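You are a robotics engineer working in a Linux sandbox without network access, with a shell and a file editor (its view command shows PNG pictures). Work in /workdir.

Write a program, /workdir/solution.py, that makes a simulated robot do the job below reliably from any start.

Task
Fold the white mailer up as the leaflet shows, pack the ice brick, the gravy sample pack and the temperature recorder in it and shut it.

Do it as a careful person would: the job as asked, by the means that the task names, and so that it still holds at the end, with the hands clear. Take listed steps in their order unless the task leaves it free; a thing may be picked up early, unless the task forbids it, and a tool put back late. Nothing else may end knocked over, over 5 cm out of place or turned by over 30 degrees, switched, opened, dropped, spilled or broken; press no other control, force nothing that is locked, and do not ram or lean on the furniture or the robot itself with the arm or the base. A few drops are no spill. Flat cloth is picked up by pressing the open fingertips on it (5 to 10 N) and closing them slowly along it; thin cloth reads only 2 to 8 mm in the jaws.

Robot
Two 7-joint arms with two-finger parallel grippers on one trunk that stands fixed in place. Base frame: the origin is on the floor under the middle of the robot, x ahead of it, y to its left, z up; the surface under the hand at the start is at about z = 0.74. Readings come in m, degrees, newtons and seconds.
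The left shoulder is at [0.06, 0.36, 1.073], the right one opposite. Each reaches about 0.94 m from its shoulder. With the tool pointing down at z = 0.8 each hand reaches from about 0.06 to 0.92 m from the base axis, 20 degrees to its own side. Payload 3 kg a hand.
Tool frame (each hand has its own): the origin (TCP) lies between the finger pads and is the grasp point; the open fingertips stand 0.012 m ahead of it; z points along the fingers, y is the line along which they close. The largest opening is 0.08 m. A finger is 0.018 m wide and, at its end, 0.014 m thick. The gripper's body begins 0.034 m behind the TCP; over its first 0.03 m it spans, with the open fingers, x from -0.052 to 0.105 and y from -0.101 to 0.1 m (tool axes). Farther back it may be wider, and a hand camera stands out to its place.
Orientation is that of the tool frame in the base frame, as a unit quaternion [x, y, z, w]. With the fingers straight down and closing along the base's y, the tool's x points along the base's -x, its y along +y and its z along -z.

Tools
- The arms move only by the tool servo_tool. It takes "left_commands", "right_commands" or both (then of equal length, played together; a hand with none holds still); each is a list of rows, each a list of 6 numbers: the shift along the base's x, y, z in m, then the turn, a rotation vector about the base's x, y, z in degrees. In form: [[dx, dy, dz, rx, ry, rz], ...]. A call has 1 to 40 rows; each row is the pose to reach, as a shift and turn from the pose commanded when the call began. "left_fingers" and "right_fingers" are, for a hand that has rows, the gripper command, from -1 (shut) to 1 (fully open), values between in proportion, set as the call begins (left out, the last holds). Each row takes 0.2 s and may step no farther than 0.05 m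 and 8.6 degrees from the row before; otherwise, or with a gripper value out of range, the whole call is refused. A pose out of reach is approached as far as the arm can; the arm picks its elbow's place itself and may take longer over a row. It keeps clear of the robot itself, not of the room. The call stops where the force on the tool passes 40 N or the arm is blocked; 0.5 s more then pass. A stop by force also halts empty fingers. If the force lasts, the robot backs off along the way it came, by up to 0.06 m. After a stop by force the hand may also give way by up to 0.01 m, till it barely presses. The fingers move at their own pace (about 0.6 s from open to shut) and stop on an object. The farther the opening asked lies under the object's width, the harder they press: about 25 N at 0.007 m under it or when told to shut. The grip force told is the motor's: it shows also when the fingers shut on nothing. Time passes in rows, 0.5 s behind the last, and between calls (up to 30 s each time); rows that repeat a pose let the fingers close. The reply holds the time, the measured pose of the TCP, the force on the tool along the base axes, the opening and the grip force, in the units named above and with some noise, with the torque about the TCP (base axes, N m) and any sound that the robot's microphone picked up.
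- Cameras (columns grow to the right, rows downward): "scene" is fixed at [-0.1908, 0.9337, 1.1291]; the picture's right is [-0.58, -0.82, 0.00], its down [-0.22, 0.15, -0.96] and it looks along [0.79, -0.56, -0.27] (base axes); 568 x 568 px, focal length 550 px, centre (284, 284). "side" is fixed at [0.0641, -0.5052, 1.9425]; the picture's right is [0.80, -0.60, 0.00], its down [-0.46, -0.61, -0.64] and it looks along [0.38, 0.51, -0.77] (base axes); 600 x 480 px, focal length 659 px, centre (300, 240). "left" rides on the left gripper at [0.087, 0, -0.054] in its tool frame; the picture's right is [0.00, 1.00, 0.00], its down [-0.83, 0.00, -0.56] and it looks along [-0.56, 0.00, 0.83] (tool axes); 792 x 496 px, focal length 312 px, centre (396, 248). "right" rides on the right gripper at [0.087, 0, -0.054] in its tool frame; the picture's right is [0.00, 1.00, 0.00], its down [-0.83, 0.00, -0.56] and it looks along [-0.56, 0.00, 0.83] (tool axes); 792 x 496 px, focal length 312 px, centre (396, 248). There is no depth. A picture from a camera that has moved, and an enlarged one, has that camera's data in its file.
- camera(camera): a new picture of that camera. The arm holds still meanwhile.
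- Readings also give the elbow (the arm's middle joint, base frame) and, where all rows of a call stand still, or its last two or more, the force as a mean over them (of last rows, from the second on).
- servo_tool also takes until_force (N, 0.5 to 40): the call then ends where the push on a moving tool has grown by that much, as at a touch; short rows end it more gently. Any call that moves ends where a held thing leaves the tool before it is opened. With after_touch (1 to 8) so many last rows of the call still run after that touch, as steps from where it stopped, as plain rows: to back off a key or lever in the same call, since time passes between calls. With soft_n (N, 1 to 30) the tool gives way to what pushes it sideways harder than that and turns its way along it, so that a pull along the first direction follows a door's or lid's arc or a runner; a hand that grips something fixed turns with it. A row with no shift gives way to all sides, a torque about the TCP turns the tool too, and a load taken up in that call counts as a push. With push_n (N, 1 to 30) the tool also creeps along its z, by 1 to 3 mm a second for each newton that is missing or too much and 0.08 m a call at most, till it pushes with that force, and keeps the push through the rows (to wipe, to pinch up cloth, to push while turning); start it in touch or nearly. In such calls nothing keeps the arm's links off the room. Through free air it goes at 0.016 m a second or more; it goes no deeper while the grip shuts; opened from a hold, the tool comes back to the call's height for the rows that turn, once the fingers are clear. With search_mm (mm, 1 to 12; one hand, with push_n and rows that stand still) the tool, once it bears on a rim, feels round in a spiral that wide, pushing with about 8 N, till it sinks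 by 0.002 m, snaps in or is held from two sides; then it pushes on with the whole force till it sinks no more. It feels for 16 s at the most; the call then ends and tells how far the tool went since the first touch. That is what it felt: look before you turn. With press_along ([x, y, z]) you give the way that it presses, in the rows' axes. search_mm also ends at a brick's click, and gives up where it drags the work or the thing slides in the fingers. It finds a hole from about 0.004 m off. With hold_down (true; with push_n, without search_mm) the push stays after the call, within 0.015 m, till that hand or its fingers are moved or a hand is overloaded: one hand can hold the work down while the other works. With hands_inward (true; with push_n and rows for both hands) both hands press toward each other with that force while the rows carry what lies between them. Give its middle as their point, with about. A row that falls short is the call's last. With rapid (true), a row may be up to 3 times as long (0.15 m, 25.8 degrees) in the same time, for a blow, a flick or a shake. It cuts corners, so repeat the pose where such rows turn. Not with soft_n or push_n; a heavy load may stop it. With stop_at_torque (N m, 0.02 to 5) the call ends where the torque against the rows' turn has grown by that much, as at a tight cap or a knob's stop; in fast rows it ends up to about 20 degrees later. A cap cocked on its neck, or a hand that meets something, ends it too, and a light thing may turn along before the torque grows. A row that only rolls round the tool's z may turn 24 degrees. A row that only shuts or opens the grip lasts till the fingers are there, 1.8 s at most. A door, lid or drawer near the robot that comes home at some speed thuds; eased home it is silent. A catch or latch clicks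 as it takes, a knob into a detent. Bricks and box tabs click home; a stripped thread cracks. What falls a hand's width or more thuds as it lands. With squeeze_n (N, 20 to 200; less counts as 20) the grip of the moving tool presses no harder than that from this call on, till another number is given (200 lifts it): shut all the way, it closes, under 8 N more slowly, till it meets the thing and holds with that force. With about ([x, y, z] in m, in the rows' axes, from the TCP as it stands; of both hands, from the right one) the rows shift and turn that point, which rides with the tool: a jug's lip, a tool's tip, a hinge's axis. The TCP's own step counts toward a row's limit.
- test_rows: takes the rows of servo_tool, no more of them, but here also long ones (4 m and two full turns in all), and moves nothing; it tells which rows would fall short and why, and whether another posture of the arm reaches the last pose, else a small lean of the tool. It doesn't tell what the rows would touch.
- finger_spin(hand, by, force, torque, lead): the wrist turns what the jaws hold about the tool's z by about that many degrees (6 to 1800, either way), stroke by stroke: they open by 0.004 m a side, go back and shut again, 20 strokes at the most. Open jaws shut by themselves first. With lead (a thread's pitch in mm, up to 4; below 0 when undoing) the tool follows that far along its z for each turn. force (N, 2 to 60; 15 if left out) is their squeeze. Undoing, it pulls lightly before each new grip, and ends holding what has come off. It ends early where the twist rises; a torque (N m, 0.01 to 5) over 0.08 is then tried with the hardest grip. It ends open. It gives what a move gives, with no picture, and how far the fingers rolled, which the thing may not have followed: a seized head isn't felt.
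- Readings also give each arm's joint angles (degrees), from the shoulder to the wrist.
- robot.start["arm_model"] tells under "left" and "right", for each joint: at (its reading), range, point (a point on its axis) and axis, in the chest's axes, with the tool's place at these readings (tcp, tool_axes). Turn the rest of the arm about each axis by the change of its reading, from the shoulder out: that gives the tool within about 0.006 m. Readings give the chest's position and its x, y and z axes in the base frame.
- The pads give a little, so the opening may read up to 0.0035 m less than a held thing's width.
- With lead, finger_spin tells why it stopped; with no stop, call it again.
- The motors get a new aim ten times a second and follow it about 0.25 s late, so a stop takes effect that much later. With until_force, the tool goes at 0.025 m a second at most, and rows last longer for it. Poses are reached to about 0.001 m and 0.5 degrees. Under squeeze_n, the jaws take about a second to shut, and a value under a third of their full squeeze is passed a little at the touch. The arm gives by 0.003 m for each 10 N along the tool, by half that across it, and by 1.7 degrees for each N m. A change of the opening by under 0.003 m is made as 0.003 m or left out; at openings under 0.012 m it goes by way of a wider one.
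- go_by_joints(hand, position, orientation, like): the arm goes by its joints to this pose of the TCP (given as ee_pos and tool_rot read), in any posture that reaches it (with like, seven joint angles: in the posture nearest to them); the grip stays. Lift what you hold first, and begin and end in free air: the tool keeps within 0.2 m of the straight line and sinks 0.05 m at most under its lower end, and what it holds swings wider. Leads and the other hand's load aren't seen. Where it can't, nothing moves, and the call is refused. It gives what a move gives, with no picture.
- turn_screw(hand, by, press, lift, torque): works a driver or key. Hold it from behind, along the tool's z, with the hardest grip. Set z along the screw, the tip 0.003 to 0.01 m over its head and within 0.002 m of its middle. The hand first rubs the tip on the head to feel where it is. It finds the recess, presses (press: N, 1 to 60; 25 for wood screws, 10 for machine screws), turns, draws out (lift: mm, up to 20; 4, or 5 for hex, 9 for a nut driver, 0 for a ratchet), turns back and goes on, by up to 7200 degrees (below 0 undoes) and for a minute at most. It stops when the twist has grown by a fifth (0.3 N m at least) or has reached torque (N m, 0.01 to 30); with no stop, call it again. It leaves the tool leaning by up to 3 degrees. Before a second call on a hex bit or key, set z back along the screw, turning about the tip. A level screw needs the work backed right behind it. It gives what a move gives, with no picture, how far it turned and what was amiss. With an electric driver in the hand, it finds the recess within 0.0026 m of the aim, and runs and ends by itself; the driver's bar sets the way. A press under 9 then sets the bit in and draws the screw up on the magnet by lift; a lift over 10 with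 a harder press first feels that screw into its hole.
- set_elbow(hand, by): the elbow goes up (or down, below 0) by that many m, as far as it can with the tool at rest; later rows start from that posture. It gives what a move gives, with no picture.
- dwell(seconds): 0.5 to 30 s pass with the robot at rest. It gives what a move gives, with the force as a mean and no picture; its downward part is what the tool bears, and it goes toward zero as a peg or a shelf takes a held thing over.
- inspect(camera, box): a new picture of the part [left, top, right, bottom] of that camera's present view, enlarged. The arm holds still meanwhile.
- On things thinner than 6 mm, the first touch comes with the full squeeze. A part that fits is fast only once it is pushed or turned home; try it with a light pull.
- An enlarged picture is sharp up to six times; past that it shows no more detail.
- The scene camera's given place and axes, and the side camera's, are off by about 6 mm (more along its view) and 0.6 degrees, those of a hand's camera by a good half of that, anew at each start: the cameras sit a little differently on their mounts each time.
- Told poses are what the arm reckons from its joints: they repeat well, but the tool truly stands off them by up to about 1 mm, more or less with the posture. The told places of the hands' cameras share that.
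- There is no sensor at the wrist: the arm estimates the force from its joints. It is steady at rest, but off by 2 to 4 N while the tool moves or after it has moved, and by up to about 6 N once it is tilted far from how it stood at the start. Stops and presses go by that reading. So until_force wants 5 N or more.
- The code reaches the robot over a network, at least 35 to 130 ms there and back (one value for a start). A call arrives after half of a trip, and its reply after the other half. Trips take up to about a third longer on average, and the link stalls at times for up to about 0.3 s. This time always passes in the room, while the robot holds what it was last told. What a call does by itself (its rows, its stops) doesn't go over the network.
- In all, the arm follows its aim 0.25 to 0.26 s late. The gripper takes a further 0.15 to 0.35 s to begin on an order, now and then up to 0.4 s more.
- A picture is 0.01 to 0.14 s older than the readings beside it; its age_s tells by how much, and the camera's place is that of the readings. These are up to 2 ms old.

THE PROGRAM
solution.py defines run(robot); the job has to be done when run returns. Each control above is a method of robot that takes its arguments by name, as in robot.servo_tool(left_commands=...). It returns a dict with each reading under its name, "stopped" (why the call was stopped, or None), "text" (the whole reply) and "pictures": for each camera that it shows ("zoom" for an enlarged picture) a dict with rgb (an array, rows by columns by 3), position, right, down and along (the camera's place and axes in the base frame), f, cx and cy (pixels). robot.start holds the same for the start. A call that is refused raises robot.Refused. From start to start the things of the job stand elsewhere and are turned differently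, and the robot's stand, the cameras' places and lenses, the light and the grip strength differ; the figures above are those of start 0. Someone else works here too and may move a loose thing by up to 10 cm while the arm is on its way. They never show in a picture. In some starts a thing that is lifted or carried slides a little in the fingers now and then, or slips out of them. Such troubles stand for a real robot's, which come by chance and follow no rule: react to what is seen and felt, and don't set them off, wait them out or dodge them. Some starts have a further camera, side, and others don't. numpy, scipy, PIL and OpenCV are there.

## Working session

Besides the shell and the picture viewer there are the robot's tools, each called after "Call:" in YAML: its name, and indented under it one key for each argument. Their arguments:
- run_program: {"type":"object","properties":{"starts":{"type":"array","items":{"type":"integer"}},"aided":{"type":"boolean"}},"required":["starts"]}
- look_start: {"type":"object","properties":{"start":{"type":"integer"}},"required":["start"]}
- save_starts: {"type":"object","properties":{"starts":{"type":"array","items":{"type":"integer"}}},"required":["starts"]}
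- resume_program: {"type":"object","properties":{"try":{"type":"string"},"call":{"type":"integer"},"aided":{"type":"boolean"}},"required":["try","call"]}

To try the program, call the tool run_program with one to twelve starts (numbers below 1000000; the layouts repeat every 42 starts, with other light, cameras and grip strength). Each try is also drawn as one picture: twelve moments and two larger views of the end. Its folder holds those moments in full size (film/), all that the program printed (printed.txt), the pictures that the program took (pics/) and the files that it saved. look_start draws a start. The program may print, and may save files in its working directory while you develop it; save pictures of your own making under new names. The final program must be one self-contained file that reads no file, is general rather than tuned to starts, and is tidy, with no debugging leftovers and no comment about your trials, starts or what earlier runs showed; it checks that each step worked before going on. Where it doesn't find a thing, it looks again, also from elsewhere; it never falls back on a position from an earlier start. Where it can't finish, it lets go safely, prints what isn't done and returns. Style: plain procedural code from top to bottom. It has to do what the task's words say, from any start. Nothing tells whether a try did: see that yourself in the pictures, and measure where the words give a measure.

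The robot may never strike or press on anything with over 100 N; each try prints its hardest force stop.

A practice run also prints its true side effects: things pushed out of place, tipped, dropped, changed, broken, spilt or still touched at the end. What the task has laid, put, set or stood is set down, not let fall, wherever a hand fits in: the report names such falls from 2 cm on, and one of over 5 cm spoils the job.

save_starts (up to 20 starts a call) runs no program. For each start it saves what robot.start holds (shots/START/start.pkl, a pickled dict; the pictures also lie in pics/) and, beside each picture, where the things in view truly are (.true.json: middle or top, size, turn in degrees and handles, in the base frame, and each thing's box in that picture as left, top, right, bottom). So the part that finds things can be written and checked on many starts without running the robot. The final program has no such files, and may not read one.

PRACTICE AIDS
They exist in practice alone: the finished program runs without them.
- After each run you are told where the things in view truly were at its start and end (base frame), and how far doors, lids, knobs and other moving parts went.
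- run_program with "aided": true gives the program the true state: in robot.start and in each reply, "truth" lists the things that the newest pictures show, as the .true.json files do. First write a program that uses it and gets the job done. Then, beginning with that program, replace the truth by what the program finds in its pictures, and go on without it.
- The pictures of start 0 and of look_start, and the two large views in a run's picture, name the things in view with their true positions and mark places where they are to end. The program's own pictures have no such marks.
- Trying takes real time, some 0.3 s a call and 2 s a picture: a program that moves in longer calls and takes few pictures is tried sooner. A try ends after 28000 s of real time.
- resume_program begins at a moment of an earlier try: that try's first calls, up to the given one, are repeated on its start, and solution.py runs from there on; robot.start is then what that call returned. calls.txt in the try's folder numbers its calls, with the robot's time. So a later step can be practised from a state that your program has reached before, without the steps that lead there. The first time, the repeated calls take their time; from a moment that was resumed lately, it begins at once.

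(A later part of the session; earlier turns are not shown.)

```bash
cd /workdir; grep -n "^def " dev/sol.py | tail -40; sed -n 1400,1635p dev/sol.py
```

```text
1037:def route(start, goal):
1042:def carry(hand, goal):
1055:def hold_front(hand, goal):
1074:def hold_side(hand):
1091:def release_side(hand):
1101:def front_edge(hand, fold, depth, lean, over, y=0.0, radial=True):
1110:def front_face(hand, fold, lean, y):
1115:def push_right():
1129:def wants_push(plan):
1137:def front_plans():
1145:def feasible(worker, most, x, camera, holder_lean):
1150:def raise_front():
1165:def curl_front(hand):
1187:def lift_front(worker, most, x, camera, holder_lean):
1226:def front_is_up():
1231:def crease_back():
1257:def back_is_creased():
1262:def fold_back():
1293:def back_is_up():
1300:def swing_ear(hand, wall):
1315:def fold_ears(hand):
1331:def ears_are_in(hand):
1336:def raise_side(hand):
1365:def side_is_up(hand):
1370:def nudge_back(hand):
1383:def roll_side(hand):
1424:def side_is_locked(hand):
1429:def stand_tray(y=PACK_PLACE[1]):
1437:def settle_contents():
1453:def fold_tuck():
1479:def tuck_is_folded():
1484:def fold_wing(hand):
1509:def wing_is_folded(hand):
1514:def shut_lid():
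1563:def stray_card(view):
1573:def lid_is_shut():
1580:def achieve(act, check, *arguments):
1593:def begin(robot):
1602:def job_steps():
1620:def run(robot):
    go(hand, astride(0, 30, 26), 26, step=2, rest=3)
    go(hand, astride(0, 30, 14), 0, rest=5)
    for attempt in range(6):        # the tabs catch on the floor; each new bite takes them farther
        if opening(hand) > 9.8:
            dwell(0.5 + 2 * attempt)
        if opening(hand) > 9.8:
            go(hand, astride(0, 30, opening(hand)), opening(hand) + 8, rest=3)
            go(hand, astride(0, 30, 12), 0, rest=5)
    q = S.pose[hand].copy()
    q[:2] += 1.5 * (measured(hand) - q)[:2]
    q[2] = TABLE + 44
    for gap in (9.5, 9.0, 10, 9.3, 9.7, 0, 12, 9.5):
        if S.clicks < clicks + 2:
            go(hand, q, gap, rest=4)
            go(hand, q + offset(0, 0, -11), step=1.5, rest=3)
    go(hand, q, 40, rest=4)
    if S.clicks > clicks:
        go(hand, q + offset(0, 0, -13), step=2, rest=5)
        S.locked.add(hand)
        bind({'back': 89.5, 'front': 89, f'{hand} top': 88, f'{hand} inner': 92, f'{hand} back ear': 90, f'{hand} front ear': 90})
        expect(**{f'{hand} outer': 90})
    go(hand, q + offset(-10, 0, 90), step=15)


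def side_is_locked(hand):
    look(hand)
    return hand in S.locked and S.folds[f'{hand} outer'] > 83


def stand_tray(y=PACK_PLACE[1]):
    hand = RIGHT if S.job[RIGHT] == 'front' else LEFT
    hold_front(hand, V(min(PACK_PLACE[0], S.leaflet[0] - 230), y, PACK_PLACE[2]))
    release_front(hand)
    look(RIGHT)
    return True


def settle_contents():
    """Brings a tray that was moved off back, and tips it if the ice brick has to slide to the back wall."""
    if ICE not in S.berthed:
        hold_front(LEFT, V(S.place[0], *PACK_PLACE[1:]))
        go_home(RIGHT)
        go(LEFT, [front_grip(LEFT, flip=a) for a in np.linspace(0, 36, 19)], rest=8)
        go(LEFT, [front_grip(LEFT, flip=a) for a in np.linspace(36, 0, 19)], rest=2)
        if pinches_card(LEFT):
            S.berthed.add(ICE)
    if S.job[LEFT] or abs(S.place[1] - PACK_PLACE[1]) > 40:
        stand_tray()
    return ICE in S.berthed


# ---------------------------------------------------------------- the lid

def fold_tuck():
    """With the left wall held, pinches the tuck flap from the side and turns it about its crease."""
    hold_side(LEFT)
    expect(back=S.folds['back'], lid=S.folds['lid'])
    look(RIGHT, beside(RIGHT))
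    axes, origin = (a[INDEX['lid']] for a in panel_frames(S.place, S.folds))
    crease, upright = origin + axes @ V(242.7, -68, 0), S.folds['back'] + S.folds['lid'] - 90

    def at(fold, out=0.0):
        q = V(*(crease + V(0, 0, 47)), *level(RIGHT, -90, 90)[3:])
        return swung(q, crease, (0, -upright - fold, 0)) + offset(0, -out)

    start = S.folds['tuck']
    expect(tuck=57, lid=S.folds['lid'])
    go(RIGHT, [at(start, 150), at(start, 50)], 40, step=30)
    go(RIGHT, at(start), step=12)
    jaws(RIGHT, 0)
    if not pinches_card(RIGHT):
        raise Setback('the fingers missed the tuck flap')
    go(RIGHT, [at(a) for a in np.linspace(start, 98, 15)], rest=2)
    dwell(8)
    go(RIGHT, [at(a) for a in np.linspace(98, 62, 6)])
    jaws(RIGHT, 40)
    go(RIGHT, [at(62, 60), at(30, 130), at(0, 150)], step=20)


def tuck_is_folded():
    look(RIGHT, beside(RIGHT))
    return S.folds['tuck'] > 45


def fold_wing(hand):
    """With the far wall held, sweeps a wing in with the open jaws and squeezes it against the lid."""
    k, name = SIGN[hand], f'{hand} wing'
    hold_side(OTHER[hand])
    expect(back=S.folds['back'], lid=S.folds['lid'])
    look(hand, beside(hand))
    back, lid = S.folds['back'], S.folds['back'] + S.folds['lid']
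    lid_x = HALF_FLOOR + WALL * unit(back)[0] + 65 * unit(lid)[0] + HALF_CARD

    def astride(y, gap=44.0, dx=0.0, z=135.0):
        return level(hand, 90 * k, 82, lid_x + 2 - gap / 2 + dx, y * k, z)

    def sweeping(fold):
        r, (c, s) = 48 + 8 * fold / 90, unit(fold)
        return astride(87 + r * c + HALF_CARD * s, dx=56 - r * s)

    expect(**{name: 93, 'lid': S.folds['lid']})
    go(hand, [astride(215, dx=68, z=155), astride(135, dx=68)], 44, step=25)
    go(hand, [sweeping(a) for a in np.linspace(0, 90, 9)] + [astride(58)], step=8, rest=1)
    go(hand, astride(58, 19), 16, step=4, rest=4)
    dwell(15)
    go(hand, astride(58), 44, step=4, rest=4)
    go(hand, astride(190), step=15)


def wing_is_folded(hand):
    look(hand, beside(hand))
    return S.folds[f'{hand} wing'] > 85


def shut_lid():
    """The left hand backs the mailer. The right one takes the lid's corner between its jaws, which bends the
    tuck flap in, swings the lid down till the flap is behind the front wall, and presses it home."""
    gap, tuck = 42.0, 113.0
    release_side(LEFT)
    release_side(RIGHT)
    expect(back=S.folds['back'], lid=S.folds['lid'])
    look(RIGHT)
    hinge = V(HALF_FLOOR, HALF_CARD) + WALL * unit(S.folds['back'])

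    def backing(off):
        return touching(level(LEFT, 70, 74), 'back', HALF_FLOOR + 48, 66, {}, off=off)

    def on_lid(fold, reach, tilt):
        x, z = hinge + reach * unit(90 + fold) + HALF_CARD * unit(fold)
        return pose(RIGHT, x, 0, z, -90, tilt, 180, (0, -gap / 2, TIP))

    def corner(fold):
        """How far along the lid one finger lies while the other holds the flap at its angle, and the hand's tilt."""
        tilt = 0.55 * max(fold, 0)
        inset = np.linalg.solve(np.c_[unit(90 + fold), unit(90 + fold + tuck)], gap * unit(180 + tilt))[0]
        return LID + HALF_CARD * np.tan(np.radians(tuck / 2)) - inset, tilt

    visit(LEFT, beside(LEFT), 0)
    go(LEFT, [backing(25) + offset(0, 150, 40), backing(25) + offset(0, 90, 10), backing(15)], step=25)
    go(LEFT, backing(-1), step=4)
    start = S.folds['back'] + S.folds['lid'] - 90
    bind({'tuck': 89, 'left wing': 91, 'right wing': 91})
    expect(lid=90)
    if start < 70:
        reach, tilt = corner(start)
        approach = [on_lid(start, reach, tilt) + offset(x, 0, z) for x, z in turned([(12, 75), (10, 50), (2, 20), (2, 0)], tilt)]
        travel(RIGHT, approach[0], gap, 265)
        go(RIGHT, approach[1:], step=8, rest=1)
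        go(RIGHT, [on_lid(a, *corner(a)) for a in np.r_[np.linspace(start, 50, 11), np.linspace(51, 63, 10)]], step=10, rest=1)
        reach, tilt = corner(63)
        go(RIGHT, [on_lid(63 + 6 * t, reach, tilt * (1 - t)) for t in np.linspace(0, 1, 6)], step=10, rest=1)
    else:
        reach = corner(63)[0]
        travel(RIGHT, on_lid(66, reach, 0), gap, 200)
    go(RIGHT, [on_lid(a, reach, 0) for a in np.linspace(69, 90, 7)], step=8, rest=2)
    go(RIGHT, on_lid(94, reach, 0), step=2, rest=3)
    dwell(15)
    S.lid_gap = measured(RIGHT)[2] - on_lid(90, reach, 0)[2]
    go(RIGHT, [S.pose[RIGHT] + offset(0, 0, z) for z in (10, 60)], step=8)
    go(LEFT, [S.pose[LEFT] + offset(20, 0), S.pose[LEFT] + offset(20, 120, 40)], step=20)
    go_home(LEFT)


def stray_card(view):
    """How many square mm of white, such as a flap that missed the tray, show around the mailer's outline."""
    xs, ys = np.arange(-110, 111), np.arange(-150, 151)
    points = table_grid(xs, ys).reshape(-1, 3)
    pixels = project(view, np.c_[S.place[:2] + turned(points[:, :2], S.place[2]), points[:, 2] + WALL])
    white, card = sample(view.white, pixels), first_hits(view, pixels, S.place, S.folds)[0] >= 0
    around = cv2.dilate(card.reshape(len(xs), len(ys)).astype(np.uint8), np.ones((11, 11))).ravel() == 0
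    return (white[around] > 0.65 * np.nanmedian(white[card])).sum()


def lid_is_shut():
    view = look(RIGHT)
    return S.lid_gap < 1 and S.folds['lid'] > 80 and stray_card(view) < 400


# ---------------------------------------------------------------- the job

def achieve(act, check, *arguments):
    """Does a step till its check passes, five times at the most. A step without a check tells by itself."""
    for _ in range(5):
        for part in (act, check):
            try:
                if part and part(*arguments):
                    return
            except Setback as setback:
                print(f'Setback: {setback}')
                withdraw()
    raise Failure('five attempts failed')


def begin(robot):
    vars(S).update(
        robot=robot, reply=robot.start, pose=dict(HOME), job=dict.fromkeys(HANDS), clicks=0,
        mount={hand: np.zeros(6) for hand in HANDS}, brown={}, leaflet=None, table_corner=None, items={}, aside=set(),
        place=V(520, 160, 0), folds=dict.fromkeys(PANELS, 0.0), unsure=set(), grip=None, locked=set(), bound=set(),
        easing=[V(0, 0, 30)], out_of_reach=set(), back_pushes=0, berthed=set(), lid_gap=np.inf)
    S.pose = {hand: measured(hand) for hand in HANDS}


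def job_steps():
    steps = [('finding the things', survey, None),
             ('making room', clear_table, None),
             ('the front wall', raise_front, front_is_up),
             ('the back crease', crease_back, back_is_creased),
             ('the back wall', fold_back, back_is_up)]
    steps += [(f'the {hand} ears', fold_ears, ears_are_in, hand) for hand in (RIGHT, LEFT)]
    steps += [(f'the {hand} outer wall', raise_side, side_is_up, hand) for hand in (LEFT, RIGHT)]
    steps += [(f'the {hand} inner wall', roll_side, side_is_locked, hand) for hand in (RIGHT, LEFT)]
    steps += [('standing the tray for packing', stand_tray, None)]
    steps += [(f'packing the {name}', pack, is_packed, name) for name in SIZE]
    return steps + [('settling the contents', settle_contents, None),
                    ('the tuck flap', fold_tuck, tuck_is_folded),
                    ('the right wing', fold_wing, wing_is_folded, RIGHT),
                    ('the left wing', fold_wing, wing_is_folded, LEFT),
                    ('shutting the lid', shut_lid, lid_is_shut)]


def run(robot):
    begin(robot)
    steps = job_steps()
    try:
        while steps:
            achieve(*steps[0][1:])
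            steps.pop(0)
        print('The mailer is folded, packed and shut.')
    except (Failure, robot.Refused) as reason:
        print(f'Stopped: {reason}. Not done: {", ".join(step[0] for step in steps)}.')
    withdraw()
```

View /workdir/runs/101_start90/film.png

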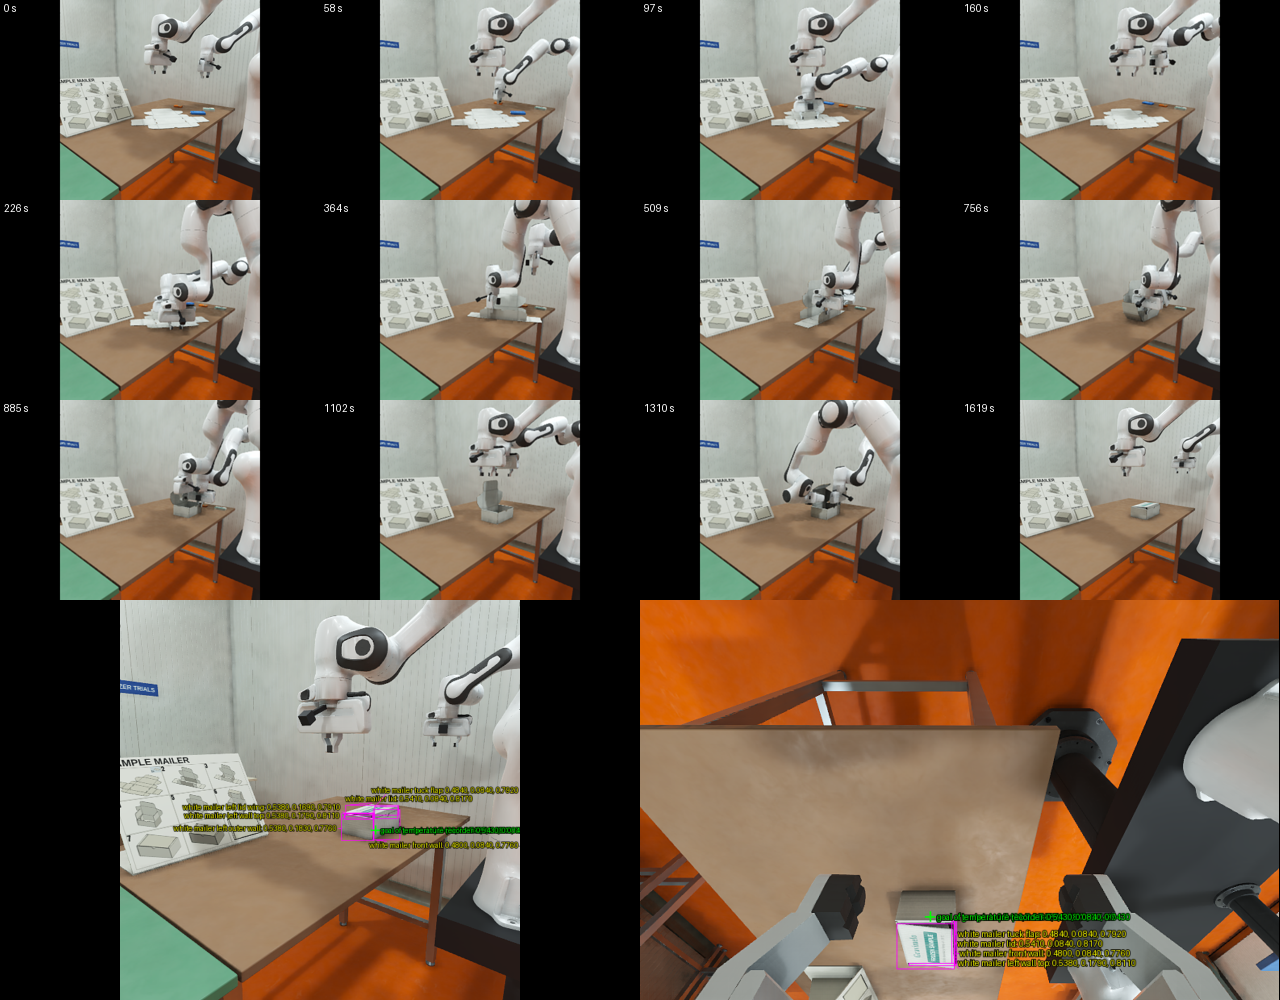

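```bash
cd /workdir; python3 - <<'E'
from PIL import Image
fs=['521_right','572_right','593_right','615_left','621_right','637_right']
W=Image.new('RGB',(792*2,496*3))
for i,f in enumerate(fs):
    W.paste(Image.open(f'runs/101_start90/pics/{f}.png').convert('RGB'),((i%2)*792,(i//2)*496))
W.save('/tmp/m90.png')
E
head -5 runs/101_start90/calls.txt | cut -c1-200; grep -n -i "stop\|force" runs/101_start90/calls.txt | cut -c1-200 | head
```

```text
1 3.3 s servo_tool
2 3.4 s camera
3 17.0 s servo_tool
4 17.1 s camera
5 20.5 s servo_tool
```

View /tmp/m90.png

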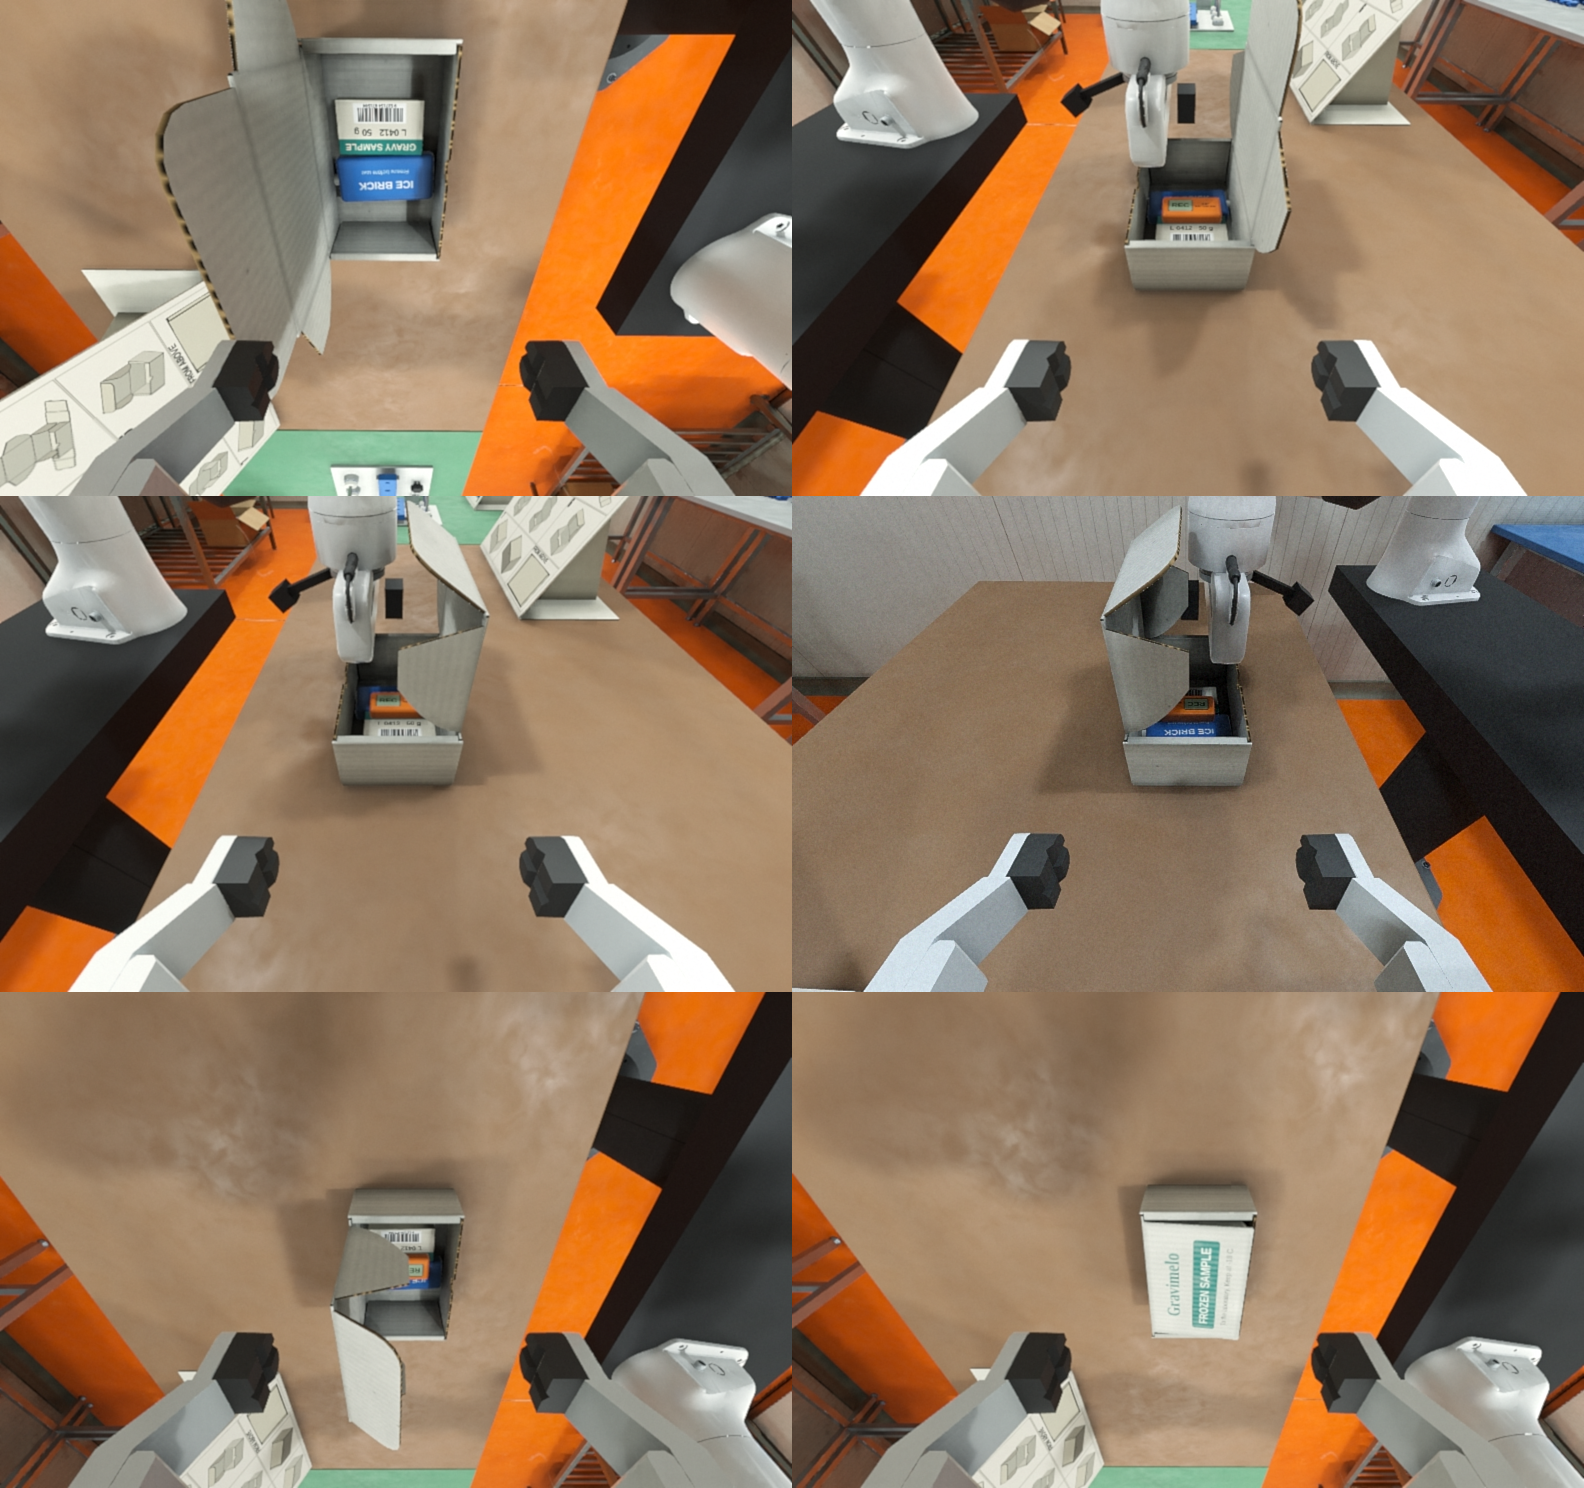

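```bash
cd /workdir; grep -n "^SIZE\|^ICE\|^HALF_FLOOR\|^WALL\|^LID\|^PACK_PLACE\|^BERTH\|HALF_CARD =" dev/sol.py; grep -n "^def " dev/sol.py | sed -n 40,100p | tr '\n' ' '; for s in 121 103 107 111 95 104 90 75 110 87 115 78; do echo $s $(ls runs/101_start$s/pics | grep png | tail -3); done
```

```text
37:HALF_CARD = 1.5
38:HALF_FLOOR = 58.9           # from the middle of the floor to the creases of the front and the back wall
40:WALL = 69.0                 # height of the walls
41:LID = 114.8
48:PACK_PLACE = V(545, 80, 0)
51:ICE, GRAVY, RECORDER = 'ice brick', 'gravy sample pack', 'temperature recorder'
52:SIZE = {ICE: V(104, 52, 17), GRAVY: V(85, 52, 17), RECORDER: V(72, 36, 16)}
53:BERTH = {ICE: V(4, 28, 3), GRAVY: V(3, -28, 3), RECORDER: V(3, 0, 20)}
384:def can_reach(hand, poses): 389:def press(hand, x, y, camera, lean, toward, newtons, preload=0.0, height=150.0): 412:def unpress(hand): 422:def withdraw(): 448:def camera_frame(view): 454:def project(view, points): 460:def rays(view, pixels): 464:def on_level(view, pixels, height): 470:def sample(image, pixels, outside=np.nan): 474:def table_grid(xs, ys): 478:def robot_mask(view): 501:def take_picture(hand): 522:def edge_pixels(view, place, folds): 534:def first_hits(view, pixels, place, folds): 545:def visible_edges(view, place, folds): 557:def edge_strengths(view, place, folds): 565:def search_places(view, place, folds, reach, swing, step): 586:def likely_places(view, reach, swing): 592:def search_fold(view, place, folds, name): 600:def match_edges(view, place, folds, reach): 613:def edge_errors(view, place, folds, matches): 618:def refine(view, place, folds, names): 632:def agreement(view, place, folds): 637:def fit_mailer(view, reach=130, swing=35): 658:def above(hand): 665:def beside(hand): 670:def look(hand,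 lookout=None): 688:def check_unmoved(hand): 696:def calibrate(views): 713:def item_colours(view, name): 728:def fit_outline(view, pixels, size): 744:def fit_item(view, name): 768:def find_item(name, first=None): 780:def measure_table(view): 794:def survey(): 819:def item_corners(name, item): 823:def grasp_pose(name): 834:def check_held(name): 840:def pick(name): 860:def set_down(): 874:def work_edge(): 880:def in_the_way(name, edge): 884:def move_aside(name, edge): 900:def clear_table(): 912:def pack(name): 945:def is_packed(name): 956:def front_grip(hand, fold=88.0, flip=0.0, lift=0.7, push=0.0): 964:def update_grip(hand): 970:def pinches_card(hand): 974:def pinch_front(hand): 1007:def release_front(*hands): 1021:def off_leaflet(place, more=()): 1027:def push_place(): 1031:def side_place(hand): 1037:def route(start, goal): 1042:def carry(hand, goal): 1055:def hold_front(hand, goal): 1074:def hold_side(hand): 1091:def release_side(hand): 1101:def front_edge(hand, fold, depth, lean, over, y=0.0, radial=True): 1110:def front_face(hand, fold, lean, y): 121 458_left.png 465_right.png 481_right.png
103 490_left.png 500_right.png 520_right.png
107 520_left.png 527_right.png 543_right.png
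111 497_left.png 503_right.png 519_right.png
95 528_left.png 539_right.png 559_right.png
104 501_left.png 507_right.png 523_right.png
90 681_right.png 683_right.png 695_right.png
75 498_left.png 504_right.png 520_right.png
110 478_left.png 485_right.png 501_right.png
87 473_left.png 479_right.png 495_right.png
115 459_left.png 465_right.png 481_right.png
78 475_left.png 481_right.png 497_right.png
```

```bash
cd /workdir; sed -n 20,110p dev/sol.py
```

```text
def V(*values):
    return np.array(values, float)


LEFT, RIGHT = HANDS = ('left', 'right')
SIGN = {LEFT: 1, RIGHT: -1}
OTHER = {LEFT: RIGHT, RIGHT: LEFT}
SHOULDER = {LEFT: V(60, 360), RIGHT: V(60, -360)}
DOWN = Rotation.from_quat([0, 1, 0, 0])
TABLE = 740.0
TIP = 12.6                  # from the TCP to the fingertips
HOME = {hand: V(470, 420 * k, TABLE + 300, -90 * k, 0, 0) for hand, k in SIGN.items()}
HOME_JOINTS = V(-22, -22, 14, 146, 6, 55, -103)
ELBOW_OUT = 20.0            # angle of the upper arm's roll joint
OVERVIEWS = [V(x, y, TABLE + z, yaw, 0, 0) for x, y, z, yaw in
             ((420, -120, 400, 0), (470, -260, 380, 20), (560, -60, 380, 0), (350, -160, 330, 0))]

HALF_CARD = 1.5
HALF_FLOOR = 58.9           # from the middle of the floor to the creases of the front and the back wall
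SIDE_CREASE = 98.3
WALL = 69.0                 # height of the walls
LID = 114.8
FRONT_GRIP = 70.0           # how far from its middle a hand pinches the front wall

# Where the arms reach the mailer well for each part of the work.
CREASE_PLACE = V(520, 160, -50)
PUSH_PLACE = V(525, 140, -65)
SIDE_PLACE = {RIGHT: V(530, 135, 0), LEFT: V(545, 30, 0)}
PACK_PLACE = V(545, 80, 0)

# Each item's size, and its place in the mailer: X, Y and the height that it lies on.
ICE, GRAVY, RECORDER = 'ice brick', 'gravy sample pack', 'temperature recorder'
SIZE = {ICE: V(104, 52, 17), GRAVY: V(85, 52, 17), RECORDER: V(72, 36, 16)}
BERTH = {ICE: V(4, 28, 3), GRAVY: V(3, -28, 3), RECORDER: V(3, 0, 20)}
OFF_CENTRE = 8.0            # an item is gripped this far toward its front end, which keeps the hand off the lid

S = SimpleNamespace()       # what the program knows of the robot and the work


class Setback(Exception):
    """A step went wrong and may be tried again."""


class OutOfReach(Setback):
    """A hand did not get where it was sent."""


class Failure(Exception):
    """The job cannot be finished."""


# ---------------------------------------------------------------- the blank

def blank_panels():
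    """For each panel: its parent, a point on its crease, the crease's axis, its range and its flat outline."""
    def box(x0, x1, y0, y1):
        return [(x0, y0), (x1, y0), (x1, y1), (x0, y1)]

    ear = [(62, 95), (126, 95), (124, 125), (110, 150), (66, 150), (62, 146)]
    wing = [(131, 87), (236, 87), (216, 147), (178, 147), (155, 129), (141, 114), (133, 100)]
    tuck = [(242.7, -83.5), (288, -83.5), (300, -78), (305, -66), (305, 66), (300, 78), (288, 83.5), (242.7, 83.5)]
    panels = {
        'floor': (None, None, None, None, box(-58.9, 58.9, -98.3, 98.3)),
        'front': ('floor', (-58.9, 0), (0, 1), (0, 105), box(-127.7, -58.9, -95, 95)),
        'back': ('floor', (58.9, 0), (0, -1), (0, 110), box(58.9, 127.9, -95, 95)),
        'lid': ('back', (127.9, 0), (0, -1), (-5, 95), box(127.9, 242.7, -87, 87)),
        'tuck': ('lid', (242.7, 0), (0, -1), (0, 110), tuck)}
    for side, k in SIGN.items():
        for name, parent, y, limits, outline in (
                ('outer', 'floor', 98.3, (0, 90), box(-60.5, 60.5, 98.3, 167.3)),
                ('top', f'{side} outer', 167.3, (0, 95), box(-56.5, 56.5, 167.3, 173.8)),
                ('inner', f'{side} top', 173.8, (0, 95), [(-56.5, 173.8), (56.5, 173.8), (54, 242), (-54, 242)]),
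                ('back ear', 'back', 95, (-50, 120), ear),
                ('front ear', 'front', 95, (-20, 120), [(-x, y) for x, y in ear[::-1]]),
                ('wing', 'lid', 87, (0, 125), wing)):
            panels[f'{side} {name}'] = (parent, (0, y * k), (k, 0), limits, [(x, y * k) for x, y in outline[::k]])
    return panels


PANELS = blank_panels()
INDEX = {name: i for i, name in enumerate(PANELS)}


def blank_map():
    """The flat blank as a picture of panel numbers, two pixels to the mm."""
    flat = np.full((1300, 1300), -1, np.int32)
    for name, (*_, outline) in PANELS.items():
        cv2.fillPoly(flat, [np.round(2 * np.array(outline) + 650).astype(np.int32)], INDEX[name])
    return flat
```

```bash
cd /workdir; sed -n 819,955p dev/sol.py; python3 - <<'E'
from PIL import Image, ImageDraw
import glob,os
W=Image.new('RGB',(400*4,400*3))
for i,s in enumerate([121,103,107,111,95,104,90,75,110,87,115,78]):
    fs=sorted(glob.glob(f'runs/101_start{s}/pics/*_right.png'))
    f=fs[-2] if s!=90 else 'runs/101_start90/pics/621_right.png'
    im=Image.open(f).convert('RGB').crop((350,190,490,330)).resize((400,400),Image.LANCZOS)
    ImageDraw.Draw(im).text((5,5),str(s),fill='red')
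    W.paste(im,((i%4)*400,(i//4)*400))
W.save('/tmp/m90.png')
E
```

```text
def item_corners(name, item):
    return item[:2] + turned([(x, y) for x in (-0.5, 0.5) for y in (-0.5, 0.5)] * SIZE[name][:2], item[2])


def grasp_pose(name):
    """The fingers astride an item's upper half; near the end of the arm's reach the wrist leans to the shoulder."""
    yaw = wrap(2 * S.items[name][2], 60) / 2
    x, y = S.items[name][:2] - OFF_CENTRE * unit(yaw)
    inward = SHOULDER[RIGHT] - (x, y)
    lean = np.clip((np.linalg.norm(inward) - 770) / 4, 0, 25) * V(-inward[1], inward[0]) / np.linalg.norm(inward)
    q = V(x, y, TABLE + SIZE[name][2] - 9 + 0.35 * np.linalg.norm(lean), yaw, *lean)
    q[:3] -= rotation(q).apply([0, 0, TIP])
    return q


def check_held(name):
    if abs(opening(RIGHT) - SIZE[name][1]) > 5:
        S.job[RIGHT] = None
        raise Setback(f'the {name} is not in the fingers')


def pick(name):
    """Takes an item across its width and lifts it just over the others."""
    if name not in S.items:
        find_item(name)
    for _ in range(4):
        hover = grasp_pose(name) + V(0, 0, 75, 0, 0, 0)
        if find_item(name, hover) and np.linalg.norm(grasp_pose(name)[:2] - hover[:2]) < 20:
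            break
    q = grasp_pose(name)
    go(RIGHT, q + V(0, 0, 22, 0, 0, 0), step=20)
    if not go(RIGHT, q, step=4, until_force=12):
        raise Setback(f'the fingers met something over the {name}')
    jaws(RIGHT, SIZE[name][1] - 8)
    S.job[RIGHT] = name
    del S.items[name]
    check_held(name)
    go(RIGHT, q + V(0, 0, 28, 0, 0, 0), step=12)
    check_held(name)


def set_down():
    """Lowers the held item onto the table beside the mailer, and lets go of it."""
    name, q = S.job[RIGHT], S.pose[RIGHT]
    check_held(name)
    if q[2] > TABLE + 60 or (S.locked and (np.abs(in_mailer(q)) < 130).all()):
        q = pose(RIGHT, -20, -240, 112, 180)
        go(RIGHT, [raised(S.pose[RIGHT], 112), q, q + offset(0, 0, -65)], step=20)
    go(RIGHT, V(*q[:2], TABLE + SIZE[name][2] - 9 + TIP, *q[3:]), step=4, until_force=7)
    check_held(name)
    jaws(RIGHT, min(SIZE[name][1] + 12, 80))
    S.job[RIGHT], S.items[name] = None, V(*(q[:2] + OFF_CENTRE * unit(q[3])), q[3])
    go(RIGHT, S.pose[RIGHT] + V(0, 0, 70, 0, 0, 0), step=20)


def work_edge():
    """The y up to which the blank and the hands sweep the table."""
    places = route(S.place, off_leaflet(CREASE_PLACE)) + route(off_leaflet(CREASE_PLACE), push_place())
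    return min(-205, min(rim_points(place, S.folds)[0][:, 1].min() for place in places) - 15)


def in_the_way(name, edge):
    return item_corners(name, S.items[name])[:, 1].max() > edge or grasp_pose(name)[4:].any()


def move_aside(name, edge):
    """Lays an item, lengthwise, on a free spot near the table's right edge."""
    y = max(S.table_corner[1] + 40, edge - 45)
    xs = np.arange(max(S.table_corner[0] + 75, 380), 790, 10)
    if S.job[RIGHT] != name:
        pick(name)
    room = [min([135] + [np.linalg.norm(item[:2] - (x, y)) for item in S.items.values()]) for x in xs]
    x = xs[np.argmax(room - 0.01 * xs)]
    # The item rolls upright between the pads, but keeps the hand's lean about the line along which they close.
    pitch = turned(S.pose[RIGHT][4:], -S.pose[RIGHT][3])[1]
    go(RIGHT, V(x, y, S.pose[RIGHT][2], 0, 0, pitch), step=30)
    set_down()
    S.aside.add(name)
    return True


def clear_table():
    edge = work_edge()
    go_home(LEFT)
    for name in SIZE:
        if name not in S.items:
            find_item(name)
    for name in sorted(SIZE, key=lambda n: S.items[n][1]):
        if name not in S.aside and in_the_way(name, edge):
            achieve(move_aside, None, name, edge)
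    return True


def pack(name):
    """Brings an item over the right wall and lowers it along the lid, as deep as the hand goes in."""
    x, y = BERTH[name][:2] - (OFF_CENTRE, 0)
    if name not in S.items:
        with suppress(Setback):
            find_item(name)
    if name not in S.items or in_mailer(S.items[name])[1] > -228:       # by the wall the hand has no room
        stand_tray(min(S.place[1] + 110, 250))
    pick(name)
    if S.pose[RIGHT][4:].any():
        move_aside(name, -205)
        pick(name)
    go(RIGHT, pose(RIGHT, x - 24, -290, S.pose[RIGHT][2] - TABLE, 180), step=30)
    check_held(name)
    go(RIGHT, [pose(RIGHT, x + dx, b, 112, 180) for dx, b in ((-24, -275), (-24, -165), (-4, -125), (-4, y))], step=30)
    check_held(name)
    go(RIGHT, pose(RIGHT, x, y, 106, 180), step=8)
    depth = max(39, BERTH[name][2] + SIZE[name][2] - 9 + TIP + 1)
    for _ in range(3):
        if go(RIGHT, pose(RIGHT, x, y, depth, 180), step=5, until_force=8):
            break
    if S.pose[RIGHT][2] + 9 - TIP > TABLE + WALL - 4:
        raise Setback(f'the {name} does not go in')
    if name == ICE:         # only against the back wall does it leave room for the tuck flap
        go(RIGHT, S.pose[RIGHT] + offset(5, 0), step=1.5, rest=2)
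    check_held(name)
    jaws(RIGHT, SIZE[name][1] + 9)
    S.job[RIGHT] = None
    S.berthed.add(name)
    go(RIGHT, [S.pose[RIGHT] + offset(-5, 0, 5), raised(S.pose[RIGHT] + offset(-15, 0), 130)], step=20)
    go(RIGHT, pose(RIGHT, -20, -275, 150, 180))


def is_packed(name):
    """Whether the item's colour shows inside the walls, and none of it over them. The gravy pack may lie label down."""
    view = look(RIGHT, pose(RIGHT, -15, -20, 290, -90))
    rows, columns = np.nonzero(item_colours(view, name)[0])
    points = np.abs(turned(on_level(view, np.c_[columns, rows], BERTH[name][2] + SIZE[name][2]) - S.place[:2], -S.place[2]))
    inside, near = (points < (62, 92)).all(1).sum(), (points < (90, 110)).all(1).sum()
    return inside > 0.9 * near if near > 150 else name == GRAVY and name in S.berthed


# ---------------------------------------------------------------- holding and moving the mailer
```

View /tmp/m90.png

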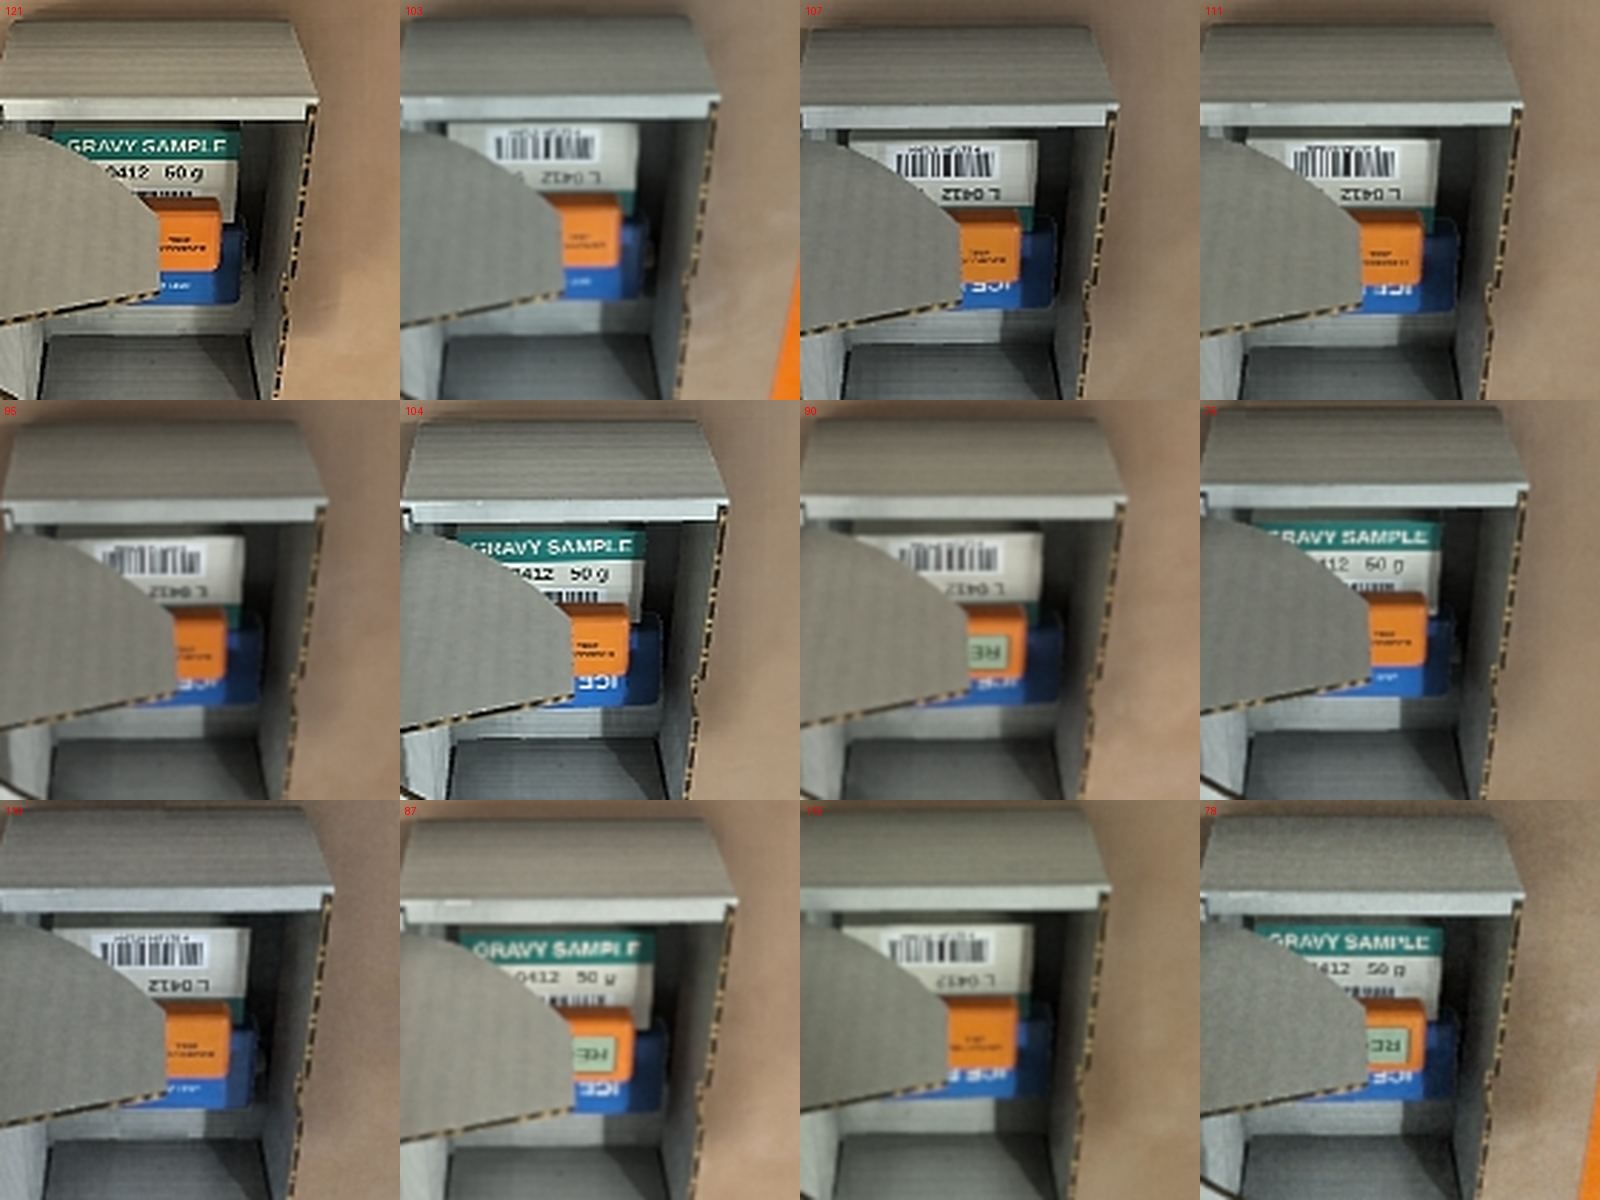

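```bash
cd /workdir; cat dev/aid.py | head -120; ls runs/101_start90/pics | grep png | tr '\n' ' '; sed -n 560,600p runs/101_start90/calls.txt | tr '\n' ';'
```

```text
# ================================================================ DEV ONLY
import pickle, base64, sys, time, os, copy, traceback, zlib
np.set_printoptions(precision=1, suppress=True, linewidth=250)
LOG = open('log.txt', 'w')
def log(*a):
    print(*a, file=LOG); LOG.flush()
TN = {'front': 'front wall', 'back': 'back wall', 'lid': 'lid', 'tuck': 'tuck flap'}
for _h in HANDS:
    TN.update({f'{_h} outer': f'{_h} outer wall', f'{_h} top': f'{_h} wall top', f'{_h} inner': f'{_h} inner wall',
               f'{_h} back ear': f'{_h} back ear', f'{_h} front ear': f'{_h} front ear', f'{_h} wing': f'{_h} lid wing'})
def short(n):
    w = n.split()
    return n if len(w) == 1 else w[0][0].upper() + ''.join(x[0] for x in w[1:])
D = SimpleNamespace(truth=None, t=0.0, k=0, n=0)
def where():
    f = sys._getframe(2); o = []
    while f and f.f_code.co_name not in ('achieve', '_achieve', 'run'):
        if f.f_code.co_name not in ('move', 'go', 'call', 'note', 'jaws', 'visit', 'travel', 'dwell'): o.append(f'{f.f_code.co_name}:{f.f_lineno}')
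        f = f.f_back
    return '<'.join(o[:2])
class Proxy:
    def __init__(s, r): s.r = r; s.start = r.start; s.Refused = r.Refused
    def __getattr__(s, name):
        def call(**k):
            try: r = getattr(s.r, name)(**k)
            except s.r.Refused as e:
                log('  REFUSED', name, where(), e); raise
            D.n += 1; D.t = r.get('time_s', D.t)
            if 'truth' in r and name in ('camera', 'inspect'): D.truth = {t['name']: t for t in r['truth']}
            o = f'  #{D.n} {D.t:.0f}s {name[:5]} {where()}'
            if name == 'test_rows': o += ' ' + ('SHORT ' + r['text'][:200].replace('\n', ' ') if 'fall short' in r['text'] else 'ok')
            for h in HANDS:
                if f'{h}_commands' in k and name == 'servo_tool':
                    p = 1000 * np.array(r[f'{h}_ee_pos'])
                    o += f" {h[0]}{len(k[f'{h}_commands'])} m{V(*in_mailer(p), p[2] - TABLE)} F{np.array(r[f'{h}_contact_force'])} g{1000 * r[f'{h}_finger_gap']:.1f}/{r[f'{h}_grip_force']:.0f} j{np.round(r[f'{h}_joint angles']).astype(int).tolist()}".replace(', ', ',')
            if name == 'dwell': o += ''.join(f" g{1000 * r[f'{h}_finger_gap']:.1f}" for h in HANDS)
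            if name in ('set_elbow', 'go_by_joints'): o += f" {k['hand'][0]} {np.round(r[k['hand'] + '_joint angles']).astype(int).tolist()} e{1000 * np.array(r[k['hand'] + '_ee_pos']) - S.pose[k['hand']][:3]} {r['text'][:0]}"
            if r.get('stopped'): o += ' STOP ' + str(r['stopped'])[:150]
            for line in r['text'].split('\n'):
                if line.startswith('heard'): o += ' ' + line
                if 'out of reach' in line or 'keep clear' in line or 'fell short' in line: o += ' !! ' + line[:200]
            log(re.sub(r'\[ +', '[', re.sub(r' +', ' ', o)))
            return r
        return call
def true_state():
    if not D.truth or 'white mailer' not in D.truth: return None, {}
    m = D.truth['white mailer']
    return (V(1000 * m['centre'][0], 1000 * m['centre'][1], wrap(m['yaw'] + 90, S.place[2])),
            {n: D.truth['white mailer ' + t]['now'] for n, t in TN.items() if 'white mailer ' + t in D.truth})
def state():
    d = {k: v for k, v in vars(S).items() if k != 'robot'}
    d['reply'] = {k: v for k, v in S.reply.items() if k not in ('pictures', 'truth', 'arm_model')}
    return copy.deepcopy(d)
def keep(kind, view, **more):
    os.makedirs('views', exist_ok=True)
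    v = {k: x for k, x in vars(view).items() if k not in ('rgb', 'white', 'hidden')}
    pickle.dump(dict(view=v, S=state(), truth=D.truth, kind=kind, where=where(), **more), open(f'views/{D.n:04d}_{kind}.pkl', 'wb'))
def snap(tag, cam='scene', keys=None):
    r = S.robot.camera(camera=cam); place, folds = true_state()
    log('S', tag, None if place is None else place - S.place, ' '.join(f'{short(n)}={a:.1f}' for n, a in folds.items() if keys is None or short(n) in keys))
    return r
_fit_mailer = fit_mailer
def fit_mailer(view, *a):
    keep('mailer', view, args=a)
    names = set(S.unsure); before = dict(S.folds); p0 = S.place.copy(); t = time.time()
    ok = _fit_mailer(view, *a)
    place, folds = true_state()
    o = f'V {view.hand[0]} {"ok" if ok else "VISIONFAIL"} a{agreement(view, S.place, S.folds):.2f}/{len(edge_strengths(view, S.place, S.folds))} {time.time() - t:.0f}s at{S.place} moved{S.place - p0}'
    if place is not None: o += f' err{S.place - place} tilt{D.truth["white mailer"]["tilt"]}'
    for n in PANELS:
        if n in names or (n in folds and abs(folds[n] - S.folds[n]) > 2.5):
            o += f' {short(n)}{"" if n in names else "?"}={S.folds[n]:.0f}' + (f'/{folds[n]:.0f}' if n in folds else '')
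    log(re.sub(r'\[ +', '[', re.sub(r' +', ' ', o)))
    if not ok and place is not None and FALLBACK:
        S.place = place; S.folds.update(folds); S.unsure = set(); return True
    return ok
_fit_item = fit_item
def fit_item(view, name):
    keep('item_' + name[0], view, name=name)
    i = _fit_item(view, name); o = f'I {name} {i}'
    if D.truth and name in D.truth:
        t = D.truth[name]; tr = V(1000 * t['centre'][0], 1000 * t['centre'][1], t['yaw'])
        if i is None: o += f' true{tr} box{t.get("box")}'
        else: d = i - tr; d[2] = wrap(2 * d[2]) / 2; o += f' err{d}'
    log(o); return i
_calibrate = calibrate
def calibrate(views):
    for i, v in enumerate(views): keep(f'cal{i}', v)
    ok = _calibrate(views); place, _ = true_state()
    log('CAL', ok, S.place, None if place is None else S.place - place, {h: S.mount[h].round(2).tolist() for h in HANDS},
        round(float(min(agreement(v, S.place, S.folds) for v in views)), 2), 'table', S.table_corner, 'leaflet', S.leaflet)
    return ok
_is_packed = is_packed
def is_packed(name):
    ok = _is_packed(name); o = f'P {name} {ok}'
    for n in SIZE:
        if D.truth and n in D.truth:
            t = D.truth[n]; c = 1000 * np.array(t['centre']); o += f' {n[0]}{V(*in_mailer(c), c[2] - TABLE, wrap(2 * (t["yaw"] - S.place[2])) / 2, t["tilt"])}'
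    log(o); return ok
_withdraw = withdraw
def withdraw():
    e = sys.exc_info()[1]
    log('WITHDRAW', repr(e))
    if e is not None and STRICT and 'not in the fingers' not in str(e) and 'met something' not in str(e) and 'has moved' not in str(e):
        for c in ('scene', LEFT, RIGHT): S.robot.camera(camera=c)
        raise SystemExit
    _withdraw()
_achieve = achieve
def achieve(act, check, *args):
    if act is move_aside: return _achieve(act, check, *args)
    D.k += 1
    if D.k <= SKIP: return
    pickle.dump(dict(S=state(), k=D.k - 1, n=D.n, t=D.t), open(f'state_{D.k - 1:02d}.pkl', 'wb'))
    if D.k > LAST + 1: raise SystemExit
    log(f'== {D.k - 1} {act.__name__} {args} after call {D.n} t={D.t:.1f}')
    def checked(*a):
        ok = check(*a); log('CHECK', check.__name__, ok if ok else 'FAILED')
        if not ok and STRICT: raise SystemExit
000_left.png 000_right.png 000_scene.png 000_side.png 002_right.png 005_left.png 007_left.png 012_right.png 015_right.png 018_right.png 030_right.png 043_right.png 056_right.png 080_right.png 082_right.png 103_right.png 105_right.png 123_right.png 125_right.png 135_left.png 158_right.png 164_left.png 179_right.png 197_right.png 208_right.png 230_right.png 244_right.png 249_left.png 263_right.png 278_right.png 298_left.png 312_left.png 324_left.png 341_right.png 353_right.png 375_right.png 391_left.png 398_right.png 411_left.png 430_left.png 436_left.png 442_right.png 444_right.png 459_right.png 461_right.png 477_right.png 480_right.png 485_left.png 496_right.png 505_right.png 508_right.png 521_right.png 523_right.png 537_right.png 541_left.png 552_right.png 561_right.png 565_left.png 572_right.png 582_right.png 584_right.png 593_right.png 600_right.png 606_left.png 615_left.png 621_right.png 637_right.png 639_right.png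 651_right.png 653_right.png 666_right.png 668_right.png 681_right.png 683_right.png 695_right.png 560 1333.1 s servo_tool;561 1334.7 s servo_tool;562 1334.8 s camera;563 1344.5 s servo_tool;564 1347.7 s servo_tool;565 1349.0 s servo_tool;566 1352.4 s servo_tool;567 1355.4 s servo_tool;568 1360.3 s servo_tool;569 1362.3 s servo_tool;570 1364.7 s servo_tool;571 1366.5 s servo_tool;572 1382.0 s dwell;573 1384.4 s servo_tool;574 1386.6 s servo_tool;575 1393.1 s servo_tool;576 1395.9 s servo_tool;577 1396.0 s camera;578 1398.3 s servo_tool;579 1398.4 s camera;580 1406.8 s servo_tool;581 1410.0 s servo_tool;582 1411.3 s servo_tool;583 1415.3 s servo_tool;584 1417.7 s servo_tool;585 1419.5 s servo_tool;586 1435.0 s dwell;587 1437.4 s servo_tool;588 1439.7 s servo_tool;589 1446.3 s servo_tool;590 1449.1 s servo_tool;591 1449.1 s camera;592 1452.0 s servo_tool;593 1452.0 s camera;594 1459.2 s servo_tool;595 1462.4 s servo_tool;596 1463.8 s servo_tool;597 1467.5 s servo_tool;598 1469.9 s servo_tool;599 1471.7 s servo_tool;600 1487.2 s dwell;
```

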